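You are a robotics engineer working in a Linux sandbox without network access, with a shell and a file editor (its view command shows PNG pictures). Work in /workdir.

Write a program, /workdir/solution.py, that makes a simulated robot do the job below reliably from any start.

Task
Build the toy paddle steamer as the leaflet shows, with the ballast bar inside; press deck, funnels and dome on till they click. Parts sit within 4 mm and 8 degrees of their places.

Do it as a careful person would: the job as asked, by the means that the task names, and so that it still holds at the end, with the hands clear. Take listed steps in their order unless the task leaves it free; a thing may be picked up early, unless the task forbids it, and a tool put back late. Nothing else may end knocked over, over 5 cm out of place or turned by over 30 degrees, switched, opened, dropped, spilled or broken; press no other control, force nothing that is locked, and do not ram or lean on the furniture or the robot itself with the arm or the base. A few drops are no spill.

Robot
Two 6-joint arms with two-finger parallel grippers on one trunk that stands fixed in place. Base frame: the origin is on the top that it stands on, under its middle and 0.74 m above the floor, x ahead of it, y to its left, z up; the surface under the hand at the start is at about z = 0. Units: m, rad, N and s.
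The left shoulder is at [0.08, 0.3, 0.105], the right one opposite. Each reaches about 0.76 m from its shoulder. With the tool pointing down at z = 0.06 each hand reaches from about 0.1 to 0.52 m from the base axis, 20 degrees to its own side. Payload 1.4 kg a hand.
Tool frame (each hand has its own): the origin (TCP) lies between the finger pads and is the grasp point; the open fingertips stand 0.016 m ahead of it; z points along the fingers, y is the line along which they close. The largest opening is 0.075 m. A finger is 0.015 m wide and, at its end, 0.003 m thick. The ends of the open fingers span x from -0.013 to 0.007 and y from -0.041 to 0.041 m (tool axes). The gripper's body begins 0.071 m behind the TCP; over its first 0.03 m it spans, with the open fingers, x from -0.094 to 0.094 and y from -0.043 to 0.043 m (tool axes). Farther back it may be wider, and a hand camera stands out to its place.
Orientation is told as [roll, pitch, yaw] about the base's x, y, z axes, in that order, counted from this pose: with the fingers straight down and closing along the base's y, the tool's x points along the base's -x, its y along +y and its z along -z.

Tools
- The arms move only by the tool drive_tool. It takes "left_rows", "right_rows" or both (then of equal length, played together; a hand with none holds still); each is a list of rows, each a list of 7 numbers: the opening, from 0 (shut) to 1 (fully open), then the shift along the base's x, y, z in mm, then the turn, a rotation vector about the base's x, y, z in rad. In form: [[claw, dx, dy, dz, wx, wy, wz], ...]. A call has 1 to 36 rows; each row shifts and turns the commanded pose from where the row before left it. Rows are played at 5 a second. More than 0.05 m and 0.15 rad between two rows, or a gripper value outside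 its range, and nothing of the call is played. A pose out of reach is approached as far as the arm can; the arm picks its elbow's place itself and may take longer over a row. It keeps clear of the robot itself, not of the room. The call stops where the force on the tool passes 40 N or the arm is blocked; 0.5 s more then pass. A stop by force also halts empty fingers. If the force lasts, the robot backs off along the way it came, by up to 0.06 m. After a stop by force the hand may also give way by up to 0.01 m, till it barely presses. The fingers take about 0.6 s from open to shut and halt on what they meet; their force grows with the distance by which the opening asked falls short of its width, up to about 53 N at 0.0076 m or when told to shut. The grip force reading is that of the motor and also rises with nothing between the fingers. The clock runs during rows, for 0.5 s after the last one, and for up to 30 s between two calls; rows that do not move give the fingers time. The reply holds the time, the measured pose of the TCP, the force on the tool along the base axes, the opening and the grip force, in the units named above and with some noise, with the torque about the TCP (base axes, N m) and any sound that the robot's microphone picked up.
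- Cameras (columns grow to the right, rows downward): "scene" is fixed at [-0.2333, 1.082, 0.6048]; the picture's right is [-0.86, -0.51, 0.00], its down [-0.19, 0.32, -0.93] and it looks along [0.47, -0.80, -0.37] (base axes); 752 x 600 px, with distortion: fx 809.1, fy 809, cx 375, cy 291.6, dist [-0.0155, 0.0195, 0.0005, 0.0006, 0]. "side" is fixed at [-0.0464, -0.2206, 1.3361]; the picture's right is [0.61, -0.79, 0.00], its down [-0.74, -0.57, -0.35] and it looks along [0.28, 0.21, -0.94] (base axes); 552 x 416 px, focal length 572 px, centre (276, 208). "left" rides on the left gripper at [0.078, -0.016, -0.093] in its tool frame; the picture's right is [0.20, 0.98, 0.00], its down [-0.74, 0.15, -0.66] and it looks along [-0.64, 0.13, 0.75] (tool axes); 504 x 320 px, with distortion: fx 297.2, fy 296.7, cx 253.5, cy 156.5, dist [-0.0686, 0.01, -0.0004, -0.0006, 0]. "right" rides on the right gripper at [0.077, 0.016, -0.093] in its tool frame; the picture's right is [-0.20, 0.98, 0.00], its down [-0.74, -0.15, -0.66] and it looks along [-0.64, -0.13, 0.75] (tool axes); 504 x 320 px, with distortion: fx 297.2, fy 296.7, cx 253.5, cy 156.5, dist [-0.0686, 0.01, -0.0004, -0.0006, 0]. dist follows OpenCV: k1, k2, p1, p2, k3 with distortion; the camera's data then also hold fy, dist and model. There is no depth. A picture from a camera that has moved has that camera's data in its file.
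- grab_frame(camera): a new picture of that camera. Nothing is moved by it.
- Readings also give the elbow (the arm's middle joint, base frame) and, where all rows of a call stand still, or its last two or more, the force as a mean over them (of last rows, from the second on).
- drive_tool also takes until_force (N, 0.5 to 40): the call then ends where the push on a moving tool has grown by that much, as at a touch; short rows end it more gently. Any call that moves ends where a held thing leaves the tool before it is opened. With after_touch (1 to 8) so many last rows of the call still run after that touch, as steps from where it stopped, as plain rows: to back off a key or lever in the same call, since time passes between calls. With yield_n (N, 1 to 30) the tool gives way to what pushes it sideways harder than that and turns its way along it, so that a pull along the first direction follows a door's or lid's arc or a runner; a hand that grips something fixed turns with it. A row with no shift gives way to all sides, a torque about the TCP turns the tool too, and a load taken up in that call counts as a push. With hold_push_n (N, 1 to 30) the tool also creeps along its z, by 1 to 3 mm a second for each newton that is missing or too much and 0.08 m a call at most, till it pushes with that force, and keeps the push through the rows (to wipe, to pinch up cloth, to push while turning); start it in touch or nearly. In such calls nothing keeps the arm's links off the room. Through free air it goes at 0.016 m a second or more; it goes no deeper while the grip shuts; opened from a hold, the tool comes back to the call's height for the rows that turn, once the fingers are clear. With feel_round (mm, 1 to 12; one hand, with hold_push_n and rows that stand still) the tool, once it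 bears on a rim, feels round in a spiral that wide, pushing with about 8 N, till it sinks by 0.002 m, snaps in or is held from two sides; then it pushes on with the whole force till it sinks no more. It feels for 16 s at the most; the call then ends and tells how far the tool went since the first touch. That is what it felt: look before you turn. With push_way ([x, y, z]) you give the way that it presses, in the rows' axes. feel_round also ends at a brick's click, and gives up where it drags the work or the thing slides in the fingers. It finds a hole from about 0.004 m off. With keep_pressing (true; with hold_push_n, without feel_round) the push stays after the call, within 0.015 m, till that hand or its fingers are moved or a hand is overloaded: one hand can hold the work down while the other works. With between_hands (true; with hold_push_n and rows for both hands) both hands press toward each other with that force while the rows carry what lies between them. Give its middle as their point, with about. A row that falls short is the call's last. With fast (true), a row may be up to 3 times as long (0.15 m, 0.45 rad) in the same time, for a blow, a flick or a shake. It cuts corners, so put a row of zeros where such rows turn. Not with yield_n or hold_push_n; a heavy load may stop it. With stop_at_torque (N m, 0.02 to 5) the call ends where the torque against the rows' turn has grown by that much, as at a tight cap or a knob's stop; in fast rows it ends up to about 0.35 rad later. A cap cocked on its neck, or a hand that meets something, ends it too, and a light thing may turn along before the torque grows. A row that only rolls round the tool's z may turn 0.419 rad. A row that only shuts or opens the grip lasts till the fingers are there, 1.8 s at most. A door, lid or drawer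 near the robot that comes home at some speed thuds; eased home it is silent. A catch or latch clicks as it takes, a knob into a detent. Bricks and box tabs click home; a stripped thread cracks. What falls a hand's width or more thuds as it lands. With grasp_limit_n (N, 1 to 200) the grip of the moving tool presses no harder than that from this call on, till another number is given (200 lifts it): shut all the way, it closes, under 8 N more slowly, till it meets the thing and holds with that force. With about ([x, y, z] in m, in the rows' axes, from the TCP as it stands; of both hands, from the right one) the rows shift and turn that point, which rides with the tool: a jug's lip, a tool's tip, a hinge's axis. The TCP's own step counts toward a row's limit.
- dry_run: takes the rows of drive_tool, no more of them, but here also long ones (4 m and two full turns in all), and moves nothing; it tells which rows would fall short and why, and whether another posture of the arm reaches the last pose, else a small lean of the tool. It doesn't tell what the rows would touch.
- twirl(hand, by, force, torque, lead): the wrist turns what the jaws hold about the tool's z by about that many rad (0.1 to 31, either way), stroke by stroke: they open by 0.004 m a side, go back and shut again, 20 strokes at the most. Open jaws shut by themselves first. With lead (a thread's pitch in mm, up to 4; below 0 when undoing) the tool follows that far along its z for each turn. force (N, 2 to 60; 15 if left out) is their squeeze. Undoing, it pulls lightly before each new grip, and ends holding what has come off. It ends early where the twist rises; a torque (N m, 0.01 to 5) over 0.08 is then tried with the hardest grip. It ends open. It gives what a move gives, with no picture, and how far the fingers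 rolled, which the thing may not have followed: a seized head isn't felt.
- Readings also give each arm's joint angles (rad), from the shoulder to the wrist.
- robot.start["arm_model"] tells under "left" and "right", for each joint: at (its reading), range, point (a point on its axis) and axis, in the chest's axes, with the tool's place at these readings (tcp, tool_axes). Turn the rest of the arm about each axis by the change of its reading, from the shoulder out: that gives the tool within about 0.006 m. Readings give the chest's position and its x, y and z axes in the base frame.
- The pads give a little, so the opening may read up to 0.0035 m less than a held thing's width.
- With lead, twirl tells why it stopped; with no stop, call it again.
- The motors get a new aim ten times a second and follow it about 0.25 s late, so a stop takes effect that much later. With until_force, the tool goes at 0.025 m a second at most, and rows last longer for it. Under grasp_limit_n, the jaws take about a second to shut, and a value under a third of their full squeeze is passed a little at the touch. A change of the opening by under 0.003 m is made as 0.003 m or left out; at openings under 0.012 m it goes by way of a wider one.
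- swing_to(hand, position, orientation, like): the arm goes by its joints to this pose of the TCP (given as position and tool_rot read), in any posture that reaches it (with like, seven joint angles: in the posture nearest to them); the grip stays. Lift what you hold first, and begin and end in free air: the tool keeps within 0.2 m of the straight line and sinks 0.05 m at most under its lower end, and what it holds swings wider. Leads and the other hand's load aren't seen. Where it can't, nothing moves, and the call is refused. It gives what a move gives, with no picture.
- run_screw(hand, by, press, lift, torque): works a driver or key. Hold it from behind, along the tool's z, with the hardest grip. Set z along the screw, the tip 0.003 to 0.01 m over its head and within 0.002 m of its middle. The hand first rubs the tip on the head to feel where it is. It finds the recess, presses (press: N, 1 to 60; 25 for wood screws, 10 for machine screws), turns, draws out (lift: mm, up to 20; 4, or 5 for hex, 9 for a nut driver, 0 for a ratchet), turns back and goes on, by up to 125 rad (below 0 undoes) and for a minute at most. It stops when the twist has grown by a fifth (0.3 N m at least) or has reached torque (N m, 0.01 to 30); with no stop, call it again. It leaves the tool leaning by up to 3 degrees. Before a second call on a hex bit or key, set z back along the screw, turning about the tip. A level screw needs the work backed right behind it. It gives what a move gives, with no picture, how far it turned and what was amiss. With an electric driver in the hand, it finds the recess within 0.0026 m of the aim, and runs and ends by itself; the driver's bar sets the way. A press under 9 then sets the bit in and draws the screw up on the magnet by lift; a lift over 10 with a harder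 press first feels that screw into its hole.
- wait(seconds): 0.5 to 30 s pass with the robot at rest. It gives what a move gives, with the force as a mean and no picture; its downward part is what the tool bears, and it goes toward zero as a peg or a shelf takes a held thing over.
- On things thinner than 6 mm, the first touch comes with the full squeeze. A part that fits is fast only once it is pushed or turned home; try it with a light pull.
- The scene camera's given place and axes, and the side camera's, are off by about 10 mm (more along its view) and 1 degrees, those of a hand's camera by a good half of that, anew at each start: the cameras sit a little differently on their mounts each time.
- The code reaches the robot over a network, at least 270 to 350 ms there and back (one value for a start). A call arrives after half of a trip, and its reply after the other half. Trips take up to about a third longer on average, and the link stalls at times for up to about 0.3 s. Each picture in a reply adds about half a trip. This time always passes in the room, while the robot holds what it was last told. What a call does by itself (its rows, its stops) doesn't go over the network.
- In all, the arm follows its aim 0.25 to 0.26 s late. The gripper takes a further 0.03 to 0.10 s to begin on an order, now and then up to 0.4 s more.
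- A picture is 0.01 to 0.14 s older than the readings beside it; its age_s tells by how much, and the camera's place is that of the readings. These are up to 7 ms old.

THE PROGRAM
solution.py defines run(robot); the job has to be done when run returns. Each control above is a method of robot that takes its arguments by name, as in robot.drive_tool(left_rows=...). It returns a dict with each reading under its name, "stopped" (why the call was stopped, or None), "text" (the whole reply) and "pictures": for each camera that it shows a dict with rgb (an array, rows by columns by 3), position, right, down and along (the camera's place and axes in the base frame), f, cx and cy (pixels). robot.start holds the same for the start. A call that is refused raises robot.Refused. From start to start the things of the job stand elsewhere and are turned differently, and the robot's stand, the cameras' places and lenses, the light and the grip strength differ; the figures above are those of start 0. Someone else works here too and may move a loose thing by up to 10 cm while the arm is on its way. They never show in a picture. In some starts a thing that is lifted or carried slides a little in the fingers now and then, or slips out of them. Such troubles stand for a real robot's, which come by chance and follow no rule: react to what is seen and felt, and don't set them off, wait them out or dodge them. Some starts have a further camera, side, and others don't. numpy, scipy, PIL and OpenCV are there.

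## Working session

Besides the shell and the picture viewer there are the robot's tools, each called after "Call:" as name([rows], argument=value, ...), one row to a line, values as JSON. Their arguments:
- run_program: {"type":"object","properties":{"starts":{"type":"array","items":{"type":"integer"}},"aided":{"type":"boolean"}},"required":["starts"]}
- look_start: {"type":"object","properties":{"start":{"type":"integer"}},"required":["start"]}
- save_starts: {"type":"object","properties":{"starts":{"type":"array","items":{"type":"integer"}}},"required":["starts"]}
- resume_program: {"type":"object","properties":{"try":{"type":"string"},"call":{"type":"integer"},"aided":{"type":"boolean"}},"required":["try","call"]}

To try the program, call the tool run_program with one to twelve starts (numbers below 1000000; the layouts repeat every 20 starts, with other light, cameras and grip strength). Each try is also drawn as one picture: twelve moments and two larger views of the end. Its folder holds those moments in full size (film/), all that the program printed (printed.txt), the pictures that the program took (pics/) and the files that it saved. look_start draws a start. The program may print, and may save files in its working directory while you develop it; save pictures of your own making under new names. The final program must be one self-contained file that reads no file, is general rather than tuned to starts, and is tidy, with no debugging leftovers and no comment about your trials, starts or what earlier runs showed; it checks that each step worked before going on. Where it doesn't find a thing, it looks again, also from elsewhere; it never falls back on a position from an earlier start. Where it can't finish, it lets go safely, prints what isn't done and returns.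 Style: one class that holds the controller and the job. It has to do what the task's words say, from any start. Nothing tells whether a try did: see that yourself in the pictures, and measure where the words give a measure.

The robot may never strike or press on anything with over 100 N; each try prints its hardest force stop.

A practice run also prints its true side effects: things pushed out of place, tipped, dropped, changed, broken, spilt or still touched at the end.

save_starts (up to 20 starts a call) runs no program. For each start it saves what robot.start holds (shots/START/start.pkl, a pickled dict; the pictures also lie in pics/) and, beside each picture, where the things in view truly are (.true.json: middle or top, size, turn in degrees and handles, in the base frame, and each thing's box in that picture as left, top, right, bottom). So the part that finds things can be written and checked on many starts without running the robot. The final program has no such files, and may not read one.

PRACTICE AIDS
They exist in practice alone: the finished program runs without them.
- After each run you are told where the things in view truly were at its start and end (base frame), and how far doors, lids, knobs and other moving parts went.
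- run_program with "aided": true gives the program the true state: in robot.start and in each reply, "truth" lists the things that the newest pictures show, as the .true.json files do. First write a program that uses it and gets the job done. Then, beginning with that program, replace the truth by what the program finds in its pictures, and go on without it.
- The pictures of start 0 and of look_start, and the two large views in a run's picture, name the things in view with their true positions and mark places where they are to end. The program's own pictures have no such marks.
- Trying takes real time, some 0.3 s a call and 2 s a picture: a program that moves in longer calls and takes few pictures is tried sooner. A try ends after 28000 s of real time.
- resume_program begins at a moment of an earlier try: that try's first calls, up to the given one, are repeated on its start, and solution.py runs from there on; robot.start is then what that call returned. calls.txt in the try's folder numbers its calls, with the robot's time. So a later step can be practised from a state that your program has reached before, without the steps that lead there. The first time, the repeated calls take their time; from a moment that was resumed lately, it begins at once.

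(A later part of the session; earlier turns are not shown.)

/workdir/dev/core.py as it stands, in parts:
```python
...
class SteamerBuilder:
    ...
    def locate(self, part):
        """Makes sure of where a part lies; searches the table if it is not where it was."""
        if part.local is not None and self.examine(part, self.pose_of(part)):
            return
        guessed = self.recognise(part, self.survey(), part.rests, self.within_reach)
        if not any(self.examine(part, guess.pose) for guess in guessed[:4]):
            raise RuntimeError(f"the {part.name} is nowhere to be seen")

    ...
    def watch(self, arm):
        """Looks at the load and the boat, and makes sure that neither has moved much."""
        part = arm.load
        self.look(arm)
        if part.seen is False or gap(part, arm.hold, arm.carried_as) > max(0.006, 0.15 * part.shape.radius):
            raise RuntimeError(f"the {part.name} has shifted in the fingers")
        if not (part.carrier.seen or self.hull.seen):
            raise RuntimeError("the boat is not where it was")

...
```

```bash
cd /workdir; cat src/b_parts.py src/c_kit.py; cat dev/rec.py dev/sh.sh dev/ed.py dev/mk.sh dev/tail.py
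```

```text
# ---------------------------------------------------------------------------------------------
# Solid models: unions of convex pieces, measured in mm
# ---------------------------------------------------------------------------------------------

# A piece that is painted BULK takes up room and hides other things, but its edges are not used.
# STEEL is grey where it faces up; its sides mirror whatever is near.
(NOTHING, RED, YELLOW, BLUE, GREEN, ORANGE, WHITE, BLACK, WOOD, GREY, STEEL, HOLE, FINGER,
 BULK) = range(14)


def box(xs, ys, zs):
    """Corners of a box; a single number stands for the span from minus to plus that much."""
    xs, ys, zs = [(-span, span) if np.isscalar(span) else span for span in (xs, ys, zs)]
    return np.array([(x, y, z) for x in xs for y in ys for z in zs], float)


def lathe(profile, x=0.0, sides=32):
    """Corners of a body of revolution about an upright axis, from (radius, height) pairs."""
    angle = (np.arange(sides) + 0.5) * 2 * np.pi / sides
    ring = np.c_[np.cos(angle), np.sin(angle), 0 * angle] * 2 / (1 + np.cos(np.pi / sides))
    return np.vstack([ring * radius + [x, 0, z] for radius, z in profile])


def rod(radius, bottom, top, x=0.0):
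    return lathe([(radius, bottom), (radius, top)], x)


def peg(radius, bottom, top, x=0.0):
    return lathe([(radius, bottom), (radius, top - 1.5), (radius - 1.5, top)], x)


def piece(paint, corners):
    """A convex piece: its planes, its edges with the normals beside them, and surface points."""
    corners = np.asarray(corners, float) * MM
    hull = ConvexHull(corners)
    normals = hull.equations[:, :3]
    edges = np.array([(*np.delete(hull.simplices[i], k), i, j)
                      for i, beside in enumerate(hull.neighbors) for k, j in enumerate(beside)
                      if i < j and normals[i] @ normals[j] < 0.99999])
    points = []
    for a, b, c in corners[hull.simplices]:
        steps = [np.linspace(0, 1, min(int(norm(far - a) / 0.002) + 2, 100)) for far in (b, c)]
        s, t = [grid.reshape(-1, 1) for grid in np.meshgrid(*steps)]
        points.append((a + s * (b - a) + t * (c - a))[(s + t)[:, 0] <= 1.001])
    centre = (corners.min(axis=0) + corners.max(axis=0)) / 2
    return Record(paint=paint, corners=corners, planes=np.unique(hull.equations.round(6), axis=0),
                  ends=corners[edges[:, :2]], beside=normals[edges[:, 2:]], centre=centre,
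                  radius=norm(corners - centre).max(), points=np.vstack(points))


def thinned(points, spacing):
    return points[np.unique(np.round(points / spacing), axis=0, return_index=True)[1]]


def solid(*painted):
    pieces = [piece(paint, corners) for paint, corners in painted]
    drawn = [p for p in pieces if p.paint != BULK]
    corners = np.vstack([p.corners for p in pieces])
    centre = (corners.min(axis=0) + corners.max(axis=0)) / 2
    beside = np.vstack([p.beside for p in drawn])
    return Record(pieces=pieces, corners=corners[ConvexHull(corners).vertices], centre=centre,
                  radius=norm(corners - centre).max(), ends=np.vstack([p.ends for p in drawn]),
                  beside=beside, sharp=(beside[:, 0] * beside[:, 1]).sum(axis=1) < 0.6,
                  centres=np.array([p.centre for p in pieces]),
                  radii=np.array([p.radius for p in pieces]), sketches={},
                  points=thinned(np.vstack([corners] + [p.points for p in pieces]), 0.002))


def hull_solid():
    bow = [(x, side * y, z) for x, y in [(86.7, 37.2), (110, 33.4), (135, 19.2), (149.4, 0.05)]
           for side in (1, -1) for z in (0.3, 37)]
    painted = [(RED, box((-93.8, 86.7), 37.2, (0.3, 5.8))), (RED, bow),
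               (RED, box((-93.8, -86.8), 37.2, (0.3, 37))),
               (RED, rod(8.7, 37, 55.7, 118)), (HOLE, rod(4.2, 37, 55.75, 118))]
    for side in (1, -1):
        fork = (side * 28.7, side * 36.9)
        painted += [(RED, box((-93.8, 86.7), (side * 29.9, side * 37.2), (0.3, 37))),
                    (BULK, box(86.8, (side * 26.8, side * 29.9), (25, 29))),
                    (WHITE, box((-92, 86), (side * 36, side * 37.9), (25.2, 31))),
                    (RED, box((-138.7, -93.8), fork, (16.5, 29.5))),
                    (RED, box((-138.7, -128.6), fork, (29.5, 42.7))),
                    (RED, box((-119.6, -109.4), fork, (29.5, 42.7))),
                    (RED, box((side * 30.8, side * 33.7), 13.7, (5.8, 12.4))),
                    (RED, box((14, 30.8), (side * 10.8, side * 13.7), (5.8, 12.4))),
                    (RED, box((-30.8, -14), (side * 10.8, side * 13.7), (5.8, 12.4)))]
    return solid(*painted)


def ring_solid(paint, radius, thickness):
    angle = np.arange(16) * np.pi / 8
    section = np.c_[radius + thickness * np.cos(angle), 0 * angle, thickness * np.sin(angle)]
    sections = apply(turn(Z, np.arange(26) * np.pi / 12), section)
    ring = solid(*[(paint, np.vstack(sections[i:i + 3])) for i in range(24)])
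    once = np.unique(ring.ends.mean(axis=1).round(6), axis=0, return_index=True)[1]
    smooth = once[~ring.sharp[once]]
    ring.ends, ring.beside, ring.sharp = ring.ends[smooth], ring.beside[smooth], ring.sharp[smooth]
    return ring


def trunk_solid():
    """The robot's trunk and the feet of its arms."""
    foot = lathe([(58, 0), (70, 100), (70, 400)], 60)
    return solid((BLACK, box(45, 45, (0, 400))), *[(BLACK, foot + [0, y, 0]) for y in (-300, 300)])


@lru_cache(maxsize=8)
def finger_solid(opening):
    """Both fingers as the hand camera sees them, in the tool frame."""
    levels = np.array([
        [(5.9, -0.2, 13.7), (5.9, 2.6, 13.7), (-6.8, -0.4, 12.4), (-6.8, 2.6, 12.4)],
        [(5.9, 0.6, -12.7), (5.9, 7.2, -12.7), (-29.4, 0.9, -12.7), (-29.4, 5.8, -12.7)],
        [(5.9, 2.6, -45.9), (5.9, 21.1, -45.9), (-59.4, 2.7, -45.9), (-59.4, 15, -45.9)],
        [(5.9, 3.2, -55.2), (5.9, 24.8, -55.2), (-67.9, 3.2, -55.2), (-67.9, 24.8, -55.2)],
    ]) + [0, opening / 2 / MM, 0]
    return solid((BULK, box((-94, 5), 46, (-100, -55))),
                 *[(FINGER, np.vstack(span) * [1, side, 1])
                   for side in (1, -1) for span in (levels[:2], levels[1:])])


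# ---------------------------------------------------------------------------------------------
# The kit: what each part looks like, how it may lie, where it is gripped and where it belongs
# ---------------------------------------------------------------------------------------------

UPRIGHT, UPSIDE_DOWN = np.eye(4), turn(X, HALF)
ON_SIDE, ON_OTHER_SIDE = turn(X, QUARTER), turn(X, -QUARTER)
ROUND = turn(Z, np.arange(24) * np.pi / 12)
ROUND_EITHER_WAY = np.vstack([ROUND, ROUND @ UPSIDE_DOWN])
BOARD_TOP = 0.009
BOARD_HALF = np.array([0.15, 0.36])


def grip(centre, width, closing=UPRIGHT, short=0.0, cost=0.0, seats=True):
    """The jaws close along the y axis of `closing`, with the pads `short` mm before `centre`.

    `seats` is false for a grip that only serves to move the part to a better spot.
    """
    return Record(frame=shift(np.multiply(centre, MM)) @ closing, width=width * MM,
                  short=short * MM, cost=cost, seats=seats)


def item(name, shape, rests=(UPRIGHT,), usual=1, twins=(UPRIGHT,), tips_from=(), grips=(), carrier=None,
         seat=(0, 0, 0), mouths=(0,), play=1.3, slant=None, weight=0.1, covers=None, pressed_at=None,
         stand=None, bare=None):
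    """One thing of the job.

    rests: the ways it can lie, of which the first `usual` are looked for first
    twins: the turns that leave it looking the same
    tips_from: slanted ways to put it down, from which it tips upright by itself
    carrier, seat: the part that takes it, and its place there
    mouths: the heights above its seat at which it has to find its way into a fit
    play: how far off to the side it may be there
    slant: for a part that goes into a pocket corner first, its slopes along x and y on the way in
    weight: in N
    covers: the part that it shuts in
    pressed_at: for a part that has to click, where one of two fingertips can press it down
    stand: the holder in which it is handed out
    bare: its shape once it is out of a holder that hides some of it
    """
    return Record(name=name, shape=shape, rests=np.array(rests), usual=usual, twins=np.array(twins),
                  tips_from=tips_from, grips=grips, carrier=carrier, seat=shift(np.multiply(seat, MM)),
                  mouths=np.multiply(mouths, MM), play=play * MM, slant=slant, weight=weight,
                  covers=covers, stand=stand, bare=bare or shape,
                  clicks=pressed_at is not None, pressed_at=np.multiply(pressed_at or 0, MM),
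                  members=[name], grasps=None, failed_grasps=[], clicked=False, presses=0, tries=0)


def grasps_of(part):
    """All the ways to hold a part: poses of the tool in its frame, with widths and costs."""
    own = cKDTree(part.shape.points)
    ways = (turn(Y, np.arange(36) * HALF / 18)[:, None] @ turn(Z, [0, HALF])).reshape(-1, 4, 4)
    found = []
    for hold in part.grips:
        centres, radii = hand_balls(hold.width + 0.002)
        for short, cost in [(0, 0), (0.0025, 0.15), (0.005, 0.8)]:
            tools = hold.frame @ ways @ shift(-PAD - [0, 0, hold.short + short])
            free = (own.query(apply(tools, centres))[0] > radii).all(axis=1)
            found += [(tool, hold.width, hold.cost + cost, hold.seats) for tool in tools[free]]
    tools, widths, costs, seats = map(np.array, zip(*found))
    return Record(tools=tools, widths=widths, costs=costs, seats=seats)


def foot_of(part, pose):
    """The corners of a part that are lowest in that pose."""
    heights = apply(pose, part.shape.corners)[:, 2]
    return part.shape.corners[heights < heights.min() + MM]


def backed_off(part, tool):
    """A grasp drawn back along the fingers till their tips are well clear of the part."""
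    return tool @ shift([0, 0, apply(inverse(tool), part.shape.corners)[:, 2].min() - TIP[2] - 0.015])


def leaflet_steps():
    """The loose parts in the order in which the leaflet puts them on."""
    along_x, along_z = turn(Z, QUARTER), ON_SIDE
    any_face = [UPRIGHT, UPSIDE_DOWN, ON_SIDE, ON_OTHER_SIDE]

    ballast = item(
        "ballast bar", solid((STEEL, box(29.1, 9.1, 7.95))), [UPRIGHT, ON_SIDE], 2,
        twins=[UPRIGHT] + [turn(axis, HALF) for axis in (X, Y, Z)], tips_from=[turn(X, 0.44)],
        grips=[grip((0, 0, 0), 20, short=1), grip((0, 0, 0), 60, along_x, cost=0.5, seats=False),
               grip((0, 0, 0), 16, along_z, seats=False)]
        + [grip((x, 0, 0), width, closing, short=1, cost=2, seats=False)
           for x in (-13, 13) for width, closing in [(20, UPRIGHT), (16, along_z)]],
        carrier="hull", seat=(0, 0, 13.8), mouths=[7.5], slant=(0.07, 0.2), weight=1.5)

    wheel = item(
        "paddle wheel",
        solid((YELLOW, rod(24, 23, 26)), (YELLOW, rod(24, -26, -23)), (YELLOW, rod(4, -39.7, 39.7)),
              (BULK, rod(21, -23, 23))),
        [ON_SIDE, turn(X, 0.6)], twins=ROUND_EITHER_WAY,
        grips=[grip((0, 0, 0), 52, along_z, short=17), grip((0, 0, 24), 48, cost=1)],
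        carrier="hull", seat=(-124.1, 0, 33.5), mouths=[33, 13.2], play=1.5,
        stand=solid(*[(WOOD, box(15, (side * 28.5, side * 37), (0, 31))) for side in (1, -1)]))
    wheel.seat = wheel.seat @ ON_SIDE

    deck = item(
        "deck",
        solid((WOOD, box(86, 29, (0, 11))), (BLACK, peg(5.7, 11, 31.7, -69.2)),
              (WHITE, peg(3.9, 11, 61.2, -34)), (WHITE, peg(3.9, 11, 61.2, 6)),
              (WHITE, peg(3.9, 11, 24.1, 74.2))), any_face,
        grips=[grip((6, 0, 40), 7.8, closing) for closing in ROUND[:12:2]]
        + [grip((0, 0, 5.5), 58, short=2.5, cost=1)],
        carrier="hull", seat=(0, 0, 29), mouths=[9], slant=(0.035, 0.13), weight=0.5,
        covers="ballast bar", pressed_at=(6, 15, 11))

    lifebuoy = item(
        "lifebuoy", ring_solid(ORANGE, 11.6, 5.1), twins=ROUND_EITHER_WAY,
        grips=[grip((0, 0, 0), 33.4, short=0.7)], carrier="deck", seat=(-69.2, 0, 16.1), mouths=[19])

    barrel = item(
        "barrel",
        solid((GREEN, lathe([(9.4, 0), (10.35, 4.4), (10.35, 21.6), (9.4, 26)])),
              (BLACK, rod(10.55, 4.9, 6.9)), (BLACK, rod(10.55, 19.1, 21.1)),
              (HOLE, rod(4.4, -0.05, 5))), [UPRIGHT, ON_SIDE, UPSIDE_DOWN], 2, ROUND,
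        grips=[grip((0, 0, 14), 20.4), grip((0, 0, 20), 20.4, cost=0.3)],
        carrier="deck", seat=(74.2, 0, 11), mouths=[12.5])

    cabin = item(
        "cabin",
        solid((WHITE, box(52, 23, (0, 27.8))), *[(HOLE, rod(4.3, -0.05, 27.85, x)) for x in (-39, 1)],
              *[(BLACK, box((x - 6.4, x + 6.4), 23.2, (7.8, 19.6))) for x in range(-38, 39, 19)]),
        [UPRIGHT, ON_SIDE, ON_OTHER_SIDE],
        grips=[grip((0, 0, 14), 46), grip((0, 0, 14), 28, along_z)]
        + [grip((x, 0, 14), 46, cost=0.7) for x in (-25, 25)],
        carrier="deck", seat=(5, 0, 11), mouths=[49.5])

    roof = item(
        "roof",
        solid((BLUE, box(55, 26, (0, 9))), *[(HOLE, rod(4.25, -0.05, 9.05, x)) for x in (-39, 1)],
              (BLUE, np.vstack([box((29.1, 42.9), 6.9, (9, 19.3)), box((30.6, 41.4), 5.4, (20.8,))]))),
        any_face[:2],
        grips=[grip((0, 0, 4.5), 52)] + [grip((x, 0, 4.5), 52, cost=0.7) for x in (-25, 25)],
        carrier="deck", seat=(5, 0, 39), mouths=[21.5], covers="cabin",
        stand=solid((WOOD, box(48, 18, (0, 9.5)))))

    funnel = solid((BLACK, rod(10.9, 0, 43.8)), (YELLOW, rod(11.05, 26.8, 36)),
                   (HOLE, rod(4.2, -0.05, 5)), (HOLE, rod(6.9, 38, 43.85)))
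    funnels = [item(name, funnel, [ON_SIDE, UPRIGHT, UPSIDE_DOWN], 1, ROUND,
                    grips=[grip((0, 0, 24), 22), grip((0, 0, 33), 22, cost=0.2)],
                    carrier="deck", seat=(x, 0, 48), mouths=[12.5], covers="roof",
                    pressed_at=(0, 7.5, 43.8))
               for name, x in [("rear funnel", -34), ("front funnel", 6)]]

    wheelhouse = item(
        "wheelhouse",
        solid((WHITE, box(15.9, 15.9, (0, 29.8))), (WHITE, peg(3.9, 29.8, 37.8)),
              (BLACK, box(11, 16.1, (17.3, 26.1))), (BLACK, box(16.1, 11, (17.3, 26.1))),
              (HOLE, box(7.5, 7.5, (-0.05, 5)))), [UPRIGHT, ON_SIDE, UPSIDE_DOWN], twins=ROUND[::6],
        grips=[grip((0, 0, 16), 32)], carrier="roof", seat=(36, 0, 9), mouths=[11.5])

    dome = item(
        "dome",
        solid((RED, lathe([(18.9, 0), (18.9, 8.2), (13.5, 13), (7, 16.1), (1, 18.3)])),
              (HOLE, rod(4.3, -0.05, 5))), any_face[:2], twins=ROUND,
        grips=[grip((0, 0, 5), 38, short=0.8)],
        carrier="wheelhouse", seat=(0, 0, 30), mouths=[7.5], pressed_at=(0, 7, 16))

    pole = [(BLUE, rod(3.7, 0, 52.6)), (BLUE, rod(7.7, 52.6, 65.6)),
            (YELLOW, lathe([(6, 65.6), (6, 75.1), (3, 79.8)]))]
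    mast = item(
        "mast", solid(*pole, (BULK, rod(4.2, -0.3, 15.4))), [UPRIGHT, turn(X, QUARTER - 0.075)], twins=ROUND,
        grips=[grip((0, 0, 59), 15.4)], carrier="hull", seat=(118, 0, 37.7), mouths=[18], play=0.5,
        stand=solid((WOOD, rod(10, 0, 15.4))), bare=solid(*pole))

    return [ballast, wheel, deck, lifebuoy, barrel, cabin, roof, *funnels, wheelhouse, dome, mast]


"""dev only: logging + snapshots"""
import pickle,time,traceback,numpy as np,functools,os
np.set_printoptions(precision=1,suppress=True,linewidth=200)
class Rob:
    def __init__(s,r,log): s.r=r;s.start=r.start;s.Refused=r.Refused;s.n=0;s.log=log;s.truth={};s.calls=[];s.t=0;s.upd(r.start)
    def upd(s,r):
        f=[t for t in r.get('truth') or [] if t['name']=='toy funnel']
        for t in r.get('truth') or []: s.truth[t['name']]=[t]
        if f:s.truth['toy funnel']=f
    def __getattr__(s,name):
        def call(**kw):
            s.n+=1;r=getattr(s.r,name)(**kw);s.upd(r);s.t=r.get('t',s.t);s.last=r
            s.calls.append((s.n,name,kw,{k:v for k,v in r.items() if k not in('pictures','text')}))
            if name!='grab_frame':
                s.st=r
                ex=[l for l in r['text'].split('\n') if not l.startswith(('left','right','chest','t:','truth'))]
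                if ex or r.get('stopped'):s.log('   !!',s.n,r.get('stopped'),ex)
            return r
        return call
def snap(b):
    nm=lambda f:None if f is None else getattr(f,'name',None) or f.hand
    return dict(state=b.state.copy(),cov=b.covariance.astype(np.float64),things={t.name:dict(parent=nm(t.parent),**{k:v for k,v in vars(t).items() if k in('local','seen','clicked','presses','tries','failed_grasps')},nostand=t.stand is None) for t in b.things},
      arms=[{k:(nm(v) if k=='load' else np.copy(v) if isinstance(v,np.ndarray) else v) for k,v in vars(a).items() if k not in('camera','fingers','parent')} for a in b.arms],
      fixtures=[([(p.paint,p.corners*1000) for p in s.pieces],T) for s,T in b.fixtures],leaflet=getattr(b,'leaflet',None))
def restore(b,S,G):
    by={t.name:t for t in b.things};by.update({a.hand:a for a in b.arms});by[None]=None
    b.state=S['state'].copy();b.covariance=S['cov'].astype(float)
    for t in b.things:
        d=dict(S['things'][t.name]);d['parent']=by[d['parent']]
        if d.pop('nostand'):t.stand=None;t.shape=t.bare
        vars(t).update(d)
    for a,d in zip(b.arms,S['arms']):vars(a).update({k:np.copy(v) if isinstance(v,np.ndarray) else v for k,v in d.items()});a.load=by[d['load']];a.friction=G['friction'](a.side,a.q)
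    if len(b.fixtures)!=len(S['fixtures']):b.fixtures=[(G['solid'](*p),T) for p,T in S['fixtures']]
    b.leaflet=S['leaflet']
    if hasattr(b,'undone') and b.undone():b.at_work=b.undone()[0]
    if b.board.local is not None and not getattr(b,"_f",0):b.fence_off();b._f=1
TN={'hull':'toy hull','deck':'toy deck','cabin':'toy cabin','roof':'cabin roof','wheelhouse':'toy wheelhouse','rear funnel':'toy funnel','front funnel':'toy funnel','dome':'wheelhouse dome','barrel':'toy barrel','lifebuoy':'toy lifebuoy','mast':'toy mast'}
def instrument(G,robot):
    f=open('log.txt','w');t0=time.time()
    def log(*a): print(*a,file=f,flush=True)
    import ctypes;libc=ctypes.CDLL('libc.so.6');libc.mallopt(-3,1<<20)
    held=[]
    def gate(take):
        import fcntl,select
        if not take:
            for x in held:x.close()
            held.clear();libc.malloc_trim(0)
        while take and not held:
            for k in range(7):
                x=open('/tmp/gate%d'%k,'a')
                try:fcntl.flock(x,fcntl.LOCK_EX|fcntl.LOCK_NB);held.append(x);break
                except OSError:x.close()
            else:select.select([],[],[],3)
    R=Rob(robot,log);B=G['SteamerBuilder'];depth=[0];os.makedirs('snap',exist_ok=True)
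    pickle.dump({k:({h:v[h] for h in('left','right') if h in v} if k=='pictures' else v) for k,v in robot.start.items()},open('snap/start.pkl','wb'))
    inv,vec,norm=G['inverse'],G['vector_of'],G['norm']
    def nm(x):
        if isinstance(x,(int,float)):return '%.4g'%x
        return getattr(x,'name',None) or getattr(x,'hand',None) or ''
    def tru(b,t):
        c=b.centre_of(t);L=R.truth.get(TN.get(t.name,t.name))
        if not L:return ''
        x=min(L,key=lambda x:norm(c-x['centre']));return 'truth %s y%d t%d est-true %s'%(np.array(x['centre'])*1000,x['yaw'],x['tilt'],(c-x['centre'])*1000)
    def where(b,t):
        if t.local is None:return 'unknown'
        T=b.pose_of(t);return '%s y%.0f t%.0f %s'%(b.centre_of(t)*1000,np.degrees(np.arctan2(T[1,0],T[0,0])),np.degrees(np.arccos(np.clip(T[2,2],-1,1))),tru(b,t))
    def miss(b,arm,tool): return G['steps_between'](np.array([tool,b.pose_of(arm)]))[0]*1000
    def force(arm): return 'F%s w%.1f'%(np.array(R.st[arm.hand+'_force']),R.st[arm.hand+'_width']*1000)
    def after_look(b,r,arm,*a,**k):
        o=' '.join('%s%s:%.2f/%.0f/%d'%('' if t.seen else '!',t.name.split()[-1][:6],t.fit.share,t.fit.surprise,t.fit.length) for t in b.things if t.seen is not None)
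        if arm.load:
            T=b.relative(arm,arm.load);c=arm.load.shape.centre
            o+=' | inhand %s %s'%((G['point_of'](T,c)-G['point_of'](b._hold,c))*1000,vec(T@inv(b._hold))[3:]*1000)
            if arm.load.carrier.local is not None:o+=' off %s %.0f'%(b.off_seat(arm.load)[0]*1000,b.off_seat(arm.load)[1]*1000)
        return o
    def after_plan(b,r,part,*a,**k):
        T=b.pose_of(part)@r.tool
        return '%s cost %.2f w%.0f tilt %.0f stop %s'%(r.arm.hand,r.cost,r.width*1000,np.degrees(np.arccos(-T[2,2])),None if r.stop is None else (r.stop[:3,3]*1000,round(r.stop[2,2],1)))
    AFTER=dict(look=after_look,plan=after_plan,
      examine=lambda b,r,part,*a,**k:'%s %s'%(r,where(b,part)),
      recognise=lambda b,r,*a,**k:' '.join('%.2f:%.0f%s@%d,%d'%(x.share,x.evidence,'' if x.deviations is G['LYING_FLAT'] else 't',*x.pose[:2,3]*1000) for x in r[:4]),
      line_up=lambda b,r,arm,q,*a,**k:'miss %s'%miss(b,arm,b.tool_at(arm,q)),
      sink=lambda b,r,arm,level=0:'%s left %.1f %s'%(r,(b.pose_of(arm)[2,3]-level)*1000,force(arm)),
      foot_error=lambda b,r,part,place:'%s turn %s %s'%(r*1000,vec(b.relative(part.carrier,part)@inv(place))[3:]*1000,tru(b,part)),
      shuffle=lambda b,r,arm,way,*a:'way %s off %s %s'%(way,b.off_seat(arm.load)[0]*1000,force(arm)),
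      find_boat=lambda b,r,*a:'%s %s'%(r,where(b,b.hull)),
      glide=lambda b,r,arm,*T,**k:'miss %s %s'%(miss(b,arm,T[-1]),force(arm)),
      set_opening=lambda b,r,arm,*a,**k:force(arm)+' g%.0f'%R.st[arm.hand+'_grasp_force'],
      travel=lambda b,r,arm,q,*a,**k:'dq %s'%((arm.q-q)*1000).round(),
      inspect=lambda b,r,part,*a,**k:'%s off %s %.0f %s'%(r,b.off_seat(part)[0]*1000,b.off_seat(part)[1]*1000,where(b,part)) if part.local is not None else 'gone',
      drive=lambda b,r,arm,*a,**k:'%s %s'%(b.pose_of(arm)[:3,3]*1000,force(arm)))
    stack=[]
    def wrap(name):
        fn=getattr(B,name)
        @functools.wraps(fn)
        def w(b,*a,**k):
            head=' '.join([name]+[nm(x) for x in a if nm(x)]);c0=time.process_time()
            quiet=name=='drive' and stack[-1:] not in(['press'],['shuffle']) or name=='travel' or name=='glide' and stack[-1:]==['line_up']
            if name not in AFTER:log(' '*len(stack)+'>',head,'#%d t=%.0f'%(R.n,R.t))
            if name in('mount','plan','pick_up','carry','press','let_go','recover'):pickle.dump(snap(b),open('snap/%s_%d.pkl'%(name,R.n),'wb'))
            if name=='look':S=snap(b);b._hold=getattr(a[0],'hold',None);S['skip']=nm(k.get('skip',a[1] if len(a)>1 else None))
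            stack.append(name);n0=R.n
            if name in('survey','plan','mount'):gate(name=='survey')
            try:r=fn(b,*a,**k)
            except Exception as e:
                if not getattr(e,'told',0):log(' '*len(stack)+'EXC',head,repr(e));e.told=1
                raise
            finally:stack.pop()
            if name=='look':
                S['hand']=a[0].hand;S['pic']=R.last['pictures'][a[0].hand];S['truth']=R.last.get('truth');pickle.dump(S,open('snap/look_%d.pkl'%R.n,'wb'))
            if name in AFTER and not quiet:log(' '*len(stack)+head,'#%d%s'%(R.n,'x%d'%(R.n-n0) if R.n-n0>1 else ''),AFTER[name](b,r,*a,**k),*['[%.0fs]'%(time.process_time()-c0)]*(time.process_time()-c0>2))
            return r
        setattr(B,name,w)
    for n in list(AFTER)+['mount','locate','pick_up','carry','press','let_go','survey','get_bearings','recover','fall_in_step','press_home','set_down','enter','edge_in','check_boat','put_aside','clear_off','find_parts']:
        if hasattr(B,n):wrap(n)
    b=B(R)
    def go(fn):
        try:fn(b)
        except Exception: log(''.join(l+'\n' for l in traceback.format_exc().split('\n') if 'solution.py' in l or 'Error' in l));print(traceback.format_exc()[-150:])
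        finally:
            pickle.dump(R.calls,open('calls.pkl','wb'));print('calls',R.n,'real',round(time.time()-t0),'cpu',round(time.process_time()),'sim',R.t,'MB',__import__('resource').getrusage(0).ru_maxrss//1024)
    return b,go
def resumed(G,robot,run,name):
    now=robot.start;D=f'/workdir/runs/{run}/snap/'
    class P:
        start=pickle.load(open(D+'start.pkl','rb'))
        def __getattr__(s,n):return getattr(robot,n)
    b,go=instrument(G,P());restore(b,pickle.load(open(D+name+'.pkl','rb')),G);b.robot.upd(now);b.robot.st=now if 'left_width' in now else P.start
    b.robot.n=int(name.split('_')[-1]);b.by={t.name.split()[0]:t for t in b.things}
    for p in b.parts:
        if any(a.load is p for a in b.arms):p.grasps=G['grasps_of'](p)
    return b,go
def which(robot):
    import glob
    o=[]
    for f in sorted(glob.glob('/workdir/runs/*/calls.pkl'),reverse=True)[:50]:
        C={c[0]:c[3] for c in pickle.load(open(f,'rb'))}
        for s in glob.glob(f.replace('calls.pkl','snap/*_*.pkl')):
            n=int(s[:-4].split('_')[-1]);c=C.get(n)
            if 'look_' in s or not c or 't' not in c:continue
            o.append((abs(c['t']-robot.start['t'])+sum(300*np.abs(np.subtract(c[k],robot.start[k])).sum() for k in('left_position','right_position') if k in c and k in robot.start),f.split('/')[3],os.path.basename(s)[:-4]))
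    return min(o)[1:]
#!/bin/sh
# sh.sh run lo hi [width]: log lines between two call numbers
awk -v lo=$2 -v hi=$3 '{if(match($0,/#[0-9]+/))n=substr($0,RSTART+1,RLENGTH-1)+0; if(n>=lo&&n<=hi)print}' /workdir/runs/$1/log.txt | sed 's/  */ /g;s/\[ /[/g;s/ \]/]/g;s/\. / /g;s/\.\]/]/g' | cut -c1-${4:-200}
def sub(p,a,b):
    p='/workdir/'+p;s=open(p).read();assert a in s,(p,a);open(p,'w').write(s.replace(a,b))
def fn(p,name,new):
    """replace a whole def"""
    import re
    p='/workdir/'+p;s=open(p).read();m=re.search(r'^( *)def %s\(.*?(?=^\n+(?: {0,%%d}\S|\Z)|\Z)'%name%len(re.search(r'^( *)def %s\('%name,s,re.M)[1]),s,re.M|re.S)
    open(p,'w').write(s[:m.start()]+(new.strip('\n')+'\n'+s[m.end():] if new else s[m.end():].lstrip('\n')))
#!/bin/sh
cd /workdir; cat src/[a-y]_*.py > dev/core.py
if [ "$1" = final ]; then cp dev/core.py solution.py; elif [ -n "$1" ]; then cat dev/core.py $1 > solution.py; fi


def run(robot):
    import sys
    sys.path.insert(0, '/workdir/dev')
    import rec
    b, go = rec.instrument(globals(), robot)
    go(lambda b: b.build())
```

```bash
cd /workdir; for s in 40 41 42 43 44 46 47 48 49 50 52 56; do echo "== $s"; awk '{if(match($0,/#[0-9]+/))n=substr($0,RSTART+1,RLENGTH-1)+0; if($0~/EXC/){sub(/.*RuntimeError/,"");printf "%d%s ",n,$0}; if($0~/^> mount/){printf "[%s#%d] ",$3,n}}' runs/021_start$s/log.txt | sed "s/('the /(/g;s/')/)/g;s/ is not where it was/ moved/g;s/has shifted in the fingers/shifted/g" | cut -c1-900; echo; done
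```

```text
== 40
[ballast#54] 60(left arm stopped: out of reach) [ballast#75] [paddle#115] [deck#179] [lifebuoy#219] [barrel#265] [cabin#302] [roof#342] 358(boat moved) [roof#369] 372(boat moved) [roof#404] 422(right arm stopped: stopped in row 8 (right hand): the held thing left the tool; the commanded pose is now the measured one) [roof#438] 457(boat moved) [roof#468] 471(boat moved) [roof#503] [rear#551] [rear#579] 650('something is in the way of the left hand) 675(boat is nowhere to be seen) 692(boat is nowhere to be seen) 709(boat is nowhere to be seen) 726(boat is nowhere to be seen) 743(boat is nowhere to be seen) 760(boat is nowhere to be seen) 777(boat is nowhere to be seen) 794(boat is nowhere to be seen) 811(boat is nowhere to be seen) 828(boat is nowhere to be seen) 838(left arm stopped: stopped in row 3 (left hand): the arm was blocked (forearm on something outside); the commanded pose is no

== 41
[ballast#54] [ballast#91] [paddle#131] [deck#182] [lifebuoy#223] 245(lifebuoy shifted) [lifebuoy#256] 259(boat moved) [lifebuoy#292] [barrel#368] [cabin#403] 433(cabin shifted) [cabin#444] [roof#464] [rear#506] 525(left arm stopped: stopped in row 4 (left hand): the held thing left the tool; the commanded pose is now the measured one) [rear#539] [rear#564] [front#615] [wheelhouse#677] 699('something is in the way of the right hand) [wheelhouse#718] 730('something is in the way of the right hand) [wheelhouse#770] 800('something is in the way of the right hand) [wheelhouse#819] 822('something is in the way of the right hand) [wheelhouse#852] [wheelhouse#883] 892('something is in the way of the right hand) [wheelhouse#912] 921('something is in the way of the right hand) [wheelhouse#941] 972('something is in the way of the right hand) [wheelhouse#1003] 1005('something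 is in the way of the ri

== 42
[ballast#54] [paddle#94] [deck#137] [lifebuoy#179] [barrel#223] [cabin#260] [roof#305] 323(boat moved) [roof#334] 337(boat moved) [roof#369] 373('no hand can get at the roof) [roof#386] 390('no hand can get at the roof) [roof#403] 407('no hand can get at the roof) [roof#445] 449('no hand can get at the roof) [roof#462] 466('no hand can get at the roof) [roof#479] 483('no hand can get at the roof) [roof#521] [rear#573] [rear#601] [front#656] 682(boat moved) [front#693] [wheelhouse#768] [wheelhouse#792] [dome#837] [mast#873] 

== 43
[ballast#54] [paddle#92] [deck#147] [lifebuoy#187] [barrel#222] [barrel#244] 444(barrel does not go into its place) [barrel#467] [barrel#521] 720(barrel does not go into its place) [barrel#731] 906(barrel does not go into its place) [barrel#939] 1141(barrel does not go into its place) [barrel#1152] 1318(barrel does not go into its place) [barrel#1339] [barrel#1362] [barrel#1387] [barrel#1410] 1577(barrel does not go into its place) [barrel#1601] 1759(barrel does not go into its place) 

== 44
[ballast#54] [paddle#93] [deck#143] [lifebuoy#181] [barrel#253] 257(right arm stopped: out of reach) [barrel#271] 276(right arm stopped: out of reach) [barrel#314] 318(right arm stopped: out of reach) [barrel#332] [cabin#374] [roof#409] 426(boat moved) [roof#437] 440(boat moved) [roof#472] 476('no hand can get at the roof) [roof#488] 493('no hand can get at the roof) [roof#505] 510('no hand can get at the roof) [roof#546] 550('no hand can get at the roof) [roof#562] 567('no hand can get at the roof) [roof#579] 584('no hand can get at the roof) [roof#620] 624('no hand can get at the roof) [roof#636] 641('no hand can get at the roof) [roof#653] 658('no hand can get at the roof) [roof#694] 698('no hand can get at the roof) 

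== 46
[ballast#54] 70(left arm stopped: stopped in row 10 (left hand): the held thing left the tool; the commanded pose is now the measured one) [ballast#86] [paddle#126] 129(right arm stopped: out of reach) [paddle#144] [deck#187] 205(deck shifted) [deck#216] 219(deck shifted) [deck#251] [lifebuoy#290] [barrel#333] [cabin#370] 374('no hand can get at the cabin) [cabin#387] 392('no hand can get at the cabin) [cabin#429] 434('no hand can get at the cabin) [cabin#447] 452('no hand can get at the cabin) [cabin#465] 470('no hand can get at the cabin) [cabin#507] 512('no hand can get at the cabin) [cabin#525] 530('no hand can get at the cabin) [cabin#543] 548('no hand can get at the cabin) [cabin#585] 590('no hand can get at the cabin) [cabin#603] 608('no hand can get at the cabin) [cabin#621] 626('no hand can get at the cabin) [cabin#663] 668('no hand can get at the cabin) 

== 47
[ballast#54] [ballast#75] [ballast#99] [paddle#140] [deck#200] [lifebuoy#239] [barrel#285] [cabin#322] 339(boat moved) [cabin#350] [roof#373] 392(boat moved) [roof#403] 406(boat moved) [roof#439] 443('no hand can get at the roof) [roof#456] 460('no hand can get at the roof) [roof#473] 477('no hand can get at the roof) [roof#515] 519('no hand can get at the roof) [roof#532] 536('no hand can get at the roof) [roof#549] 553('no hand can get at the roof) [roof#591] 595('no hand can get at the roof) [roof#608] 612('no hand can get at the roof) [roof#625] 629('no hand can get at the roof) [roof#667] 671('no hand can get at the roof) 

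== 48
[ballast#54] [paddle#94] [deck#154] [lifebuoy#195] [barrel#234] [cabin#274] [cabin#299] [roof#335] 352(boat moved) [roof#363] 366(boat moved) [roof#398] [rear#437] [rear#462] [front#518] [front#547] [wheelhouse#586] [dome#617] [mast#660] 

== 49
[ballast#54] [paddle#94] [deck#140] 146(deck moved) [deck#159] [lifebuoy#230] [barrel#275] [cabin#350] [roof#392] 410(boat moved) [roof#421] 424(boat moved) [roof#456] 460('no hand can get at the roof) [roof#473] 477('no hand can get at the roof) [roof#490] 494('no hand can get at the roof) [roof#532] 536('no hand can get at the roof) [roof#549] 553('no hand can get at the roof) [roof#566] 570('no hand can get at the roof) [roof#608] 612('no hand can get at the roof) [roof#625] 629('no hand can get at the roof) [roof#642] 646('no hand can get at the roof) [roof#684] 688('no hand can get at the roof) 

== 50
[ballast#54] 94(left arm stopped: stopped in row 10 (left hand): the held thing left the tool; the commanded pose is now the measured one) [ballast#109] [paddle#146] [deck#194] [lifebuoy#233] 243('something is in the way of the right hand) [lifebuoy#264] 275('something is in the way of the right hand) [lifebuoy#320] [lifebuoy#347] [barrel#385] 395('something is in the way of the right hand) [barrel#416] 438('something is in the way of the right hand) [barrel#470] 526('something is in the way of the right hand) [barrel#557] 579('something is in the way of the right hand) [barrel#599] 603('something is in the way of the right hand) [barrel#645] 654('something is in the way of the right hand) [barrel#675] 698('something is in the way of the right hand) [barrel#717] 720('something is in the way of the right hand) [barrel#760] 782('something is in the way of the right hand) [barrel#802] 806('

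== 52
[ballast#54] [paddle#92] [deck#140] [lifebuoy#184] [barrel#242] [cabin#280] [roof#322] 340(boat moved) [roof#351] 354(boat moved) [roof#386] 390('no hand can get at the roof) [roof#403] 407('no hand can get at the roof) [roof#420] 424('no hand can get at the roof) [roof#462] 466('no hand can get at the roof) [roof#479] 483('no hand can get at the roof) [roof#496] 500('no hand can get at the roof) [roof#538] 542('no hand can get at the roof) [roof#555] 559('no hand can get at the roof) [roof#572] 576('no hand can get at the roof) [roof#614] 618('no hand can get at the roof) 

== 56
[ballast#54] [ballast#93] [paddle#133] [deck#189] [lifebuoy#234] [barrel#278] [cabin#314] 332(boat moved) [cabin#343] [roof#370] [rear#426] 447(boat moved) [rear#458] [front#521] [front#551] [wheelhouse#592] [dome#651] [mast#695] 
```

```bash
cd /workdir; sh dev/sh.sh 021_start40 56 61 330; echo; sh dev/sh.sh 021_start44 253 258 330;echo; sh dev/sh.sh 021_start46 126 130 330; cat dev/lk.py dev/p2.py dev/nj.py
```

```text
 look left ballast bar #56 hull:0.81/2/342 wheel:0.72/1/157 cabin:0.78/1/173
 look left ballast bar #58 hull:0.80/2/338 wheel:0.63/1/84
 recognise ballast bar #58 0.86:71t@250,201 0.81:53@250,201 0.82:52@251,200 0.81:49@250,201
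 examine ballast bar #58x4 True [250.5 200.5 17.8] y47 t89 truth [252 201 17] y-133 t0 est-true [-1.5 -0.5 0.8]
 plan ballast bar #58 left cost 7.54 w60 tilt 22 stop (array([274 , 384 , 20.1]), np.float64(0.9)) [2s]
 > pick_up ballast bar #58 t=191
 look left #60 hull:0.83/2/342 bar:0.84/3/107 wheel:0.61/2/215 cabin:0.94/1/82
 EXC drive left RuntimeError('the left arm stopped: out of reach')
> recover #61 t=202
 > clear_off #61 t=202

 look right #253 hull:0.67/2/354 wheel:0.71/1/66 deck:0.53/1/169 lifebu:0.78/0/52
 inspect lifebuoy right #253x4 None off [-0.6 0.1 0.5] 16 [293.2 157.9 54] y-90 t1 truth [292 158 54] y-20 t0 est-true [1.2 -0.1 -0]
> mount barrel #253 t=611
 > locate barrel #253 t=611
 look right barrel #255 wheelh:0.87/12/144
 look right barrel #257 wheelh:0.83/1/137
 recognise barrel #257 0.72:35t@151,-231 0.59:16t@151,-231
 examine barrel #257x4 True [151 -232.8 14.4] y0 t2 truth [151 -232 13] y31 t0 est-true [0 -0.8 1.4] [2s]
 plan barrel #257 right cost 0.80 w20 tilt 9 stop None
 > pick_up barrel #257 t=620
 EXC drive right RuntimeError('the right arm stopped: out of reach')
> recover #258 t=630
 > clear_off #258 t=630

 look left #126 hull:0.85/8/440 bar:0.95/3/94 barrel:0.87/2/87 funnel:0.87/9/37 funnel:0.84/1/72
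 inspect ballast bar left #126x4 None off [-1.1 -0.2 0] 7 [292.1 -12.7 22.8] y-89 t0 truth [292 -11 23] y-90 t0 est-true [0.1 -1.7 -0.2]
> mount paddle wheel #126 t=347
 > locate paddle wheel #126 t=347
 look right paddle wheel #129 hull:0.87/5/338 deck:0.87/19/166 cabin:0.89/0/115
 EXC drive right RuntimeError('the right arm stopped: out of reach')
> recover #130 t=360
 > clear_off #130 t=360
"""replay a recorded look: lk.py run n [n...]"""
import os,sys,pickle,time,glob,rec,core
from viz import *
from core import *
_B={}
_p=core.prepare
def _prep(pic,grey):
    v=_p(pic,grey);K=np.array([[v.focal[0],0,v.middle[0]],[0,v.focal[1],v.middle[1]],[0,0,1]])
    if not os.environ.get('NORGB'):v.rgb=np.float32(cv2.undistort(np.float32(pic['rgb']/grey),K,np.array(pic.get('dist',[0]*5),float)))
    return v
core.prepare=_prep
def builder(run):
    if run not in _B:
        S=pickle.load(open(f'/workdir/runs/{run}/snap/start.pkl','rb')) if glob.glob(f'/workdir/runs/{run}/snap/start.pkl') else pickle.load(open('/workdir/shots/0/start.pkl','rb'))
        _B.clear();_B[run]=SteamerBuilder(Record(start=S))
    return _B[run]
def state(run,name):
    b=builder(run);S=pickle.load(open(f'/workdir/runs/{run}/snap/{name}.pkl','rb'));rec.restore(b,S,vars(core));b.S=S;b.by={t.name.split()[0]:t for t in b.things};return b
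def raw(run,n):
    b=state(run,f'look_{n}');S=b.S;arm=b.arms[S['hand']=='right']
    arm.q=backward(arm.side,read_camera(S['pic'])@inverse(arm.camera.local));return b,b.new_view(arm,S['pic'])
def look(run,n):
    b=state(run,f'look_{n}');S=b.S
    b.robot.grab_frame=lambda camera:dict(pictures={camera:S['pic']})
    v=b.look(b.arms[S['hand']=='right'],{t.name:t for t in b.things}.get(S['skip']));return b,v
def told(b): return ' '.join('%s%s:%.2f/%.0f/%d'%('' if t.seen else '!',t.name.split()[-1][:6],t.fit.share,t.fit.surprise,t.fit.length) for t in b.things if t.seen is not None)
if __name__=='__main__':
    ims=[];run=None
    for a in sys.argv[1:]:
        if 'start' in a:run=a;continue
        b,v=look(run,int(a.rstrip('r')));print(a,told(b));ims.append(draw(b,v,2,[] if a[-1]=='r' else None))
    mont(ims,'../v/a.png',2 if len(ims)<=4 else 3,1 if len(ims)<=4 else .66,rot=True)
from lk import *
np.set_printoptions(precision=2,suppress=True,linewidth=170)
b=state(sys.argv[1],sys.argv[2]);part=b.by[sys.argv[3]]
part.grasps=grasps_of(part);S=b.surroundings(part)
tk=b.grasp_costs(part,b.pose_of(part),0.02,S);tk0=b.grasp_costs(part,b.pose_of(part),0.02)
se=b.grasp_costs(part,b.seat_of(part),part.mouths[0]+HOVER,S,part.clicks)
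st=b.stops_for(part,S);cs=np.array([b.grasp_costs(part,p,0.02).min(axis=1) for p in st])
for w in np.unique(part.grasps.widths):
    m=part.grasps.widths==w;print(w,m.sum(),'take',tk[...,m].min(axis=(1,2)),tk0[...,m].min(axis=(1,2)),'seat',se[...,m].min(axis=(1,2)))
    up=np.array([abs(p[2,2])>.9 for p in st])
    print('  flip',(cs[up].min(axis=0)+cs[~up].min(axis=0))[:,m].min(axis=1) if (~up).any() else None)
try:r=b.plan(part);print(r.arm.hand,r.cost,r.width,r.stop)
except RuntimeError as e:print(e)
"""nj.py run lo hi : per call joint leads and moves"""
import pickle,sys,numpy as np
from core import *
np.set_printoptions(precision=0,suppress=True,linewidth=220)
def load(run):
    st=pickle.load(open(f'/workdir/runs/{run}/snap/start.pkl','rb'))
    cmd={h:read_tool(st,h) for h in SIDES};q={h:backward(SIDES[h],cmd[h]) for h in SIDES};out=[]
    for n,name,kw,r in pickle.load(open(f'/workdir/runs/{run}/calls.pkl','rb')):
        if name=='swing_to':
            h=kw['hand'];cmd[h]=read_tool({h+'_position':kw['position'],h+'_tool_rot':kw['orientation']},h);q[h]=backward(SIDES[h],read_tool(r,h))
        if name!='drive_tool':continue
        h='left' if 'left_rows' in kw else 'right';s=SIDES[h];C=[backward(s,cmd[h])]
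        for row in kw[h+'_rows']:
            T=cmd[h].copy();T[:3,:3]=Rotation.from_rotvec(row[4:]).as_matrix()@T[:3,:3];T[:3,3]+=np.array(row[1:4])/1000;cmd[h]=T;C.append(backward(s,T))
        q1=read_joints(r,h);out.append(dict(n=n,h=h,C=np.array(C),q0=q[h],q1=q1,r=r,kw=kw));q[h]=q1
    return out
if __name__=='__main__':
    f=lambda v:'['+' '.join('%4.0f'%x for x in v*1000)+']'
    for c in load(sys.argv[1]):
        if int(sys.argv[2])<=c['n']<=int(sys.argv[3]):
            L=c['C']-c['q0'];k=np.abs(L[1:]).argmax(axis=0)+1;s=SIDES[c['h']]
            print(c['n'],c['h'][0],'r%d'%(len(L)-1),'lead0',f(L[0]),'max',f(L[k,range(6)]),'moved',f(c['q1']-c['q0']),'end',f(c['C'][-1]-c['q1']),'d',np.round((forward(s,c['q1'])-forward(s,c['q0']))[:3,3]*1e4)/10 if 0 else ' '.join('%.1f'%x for x in (forward(s,c['q1'])-forward(s,c['q0']))[:3,3]*1e3))
```

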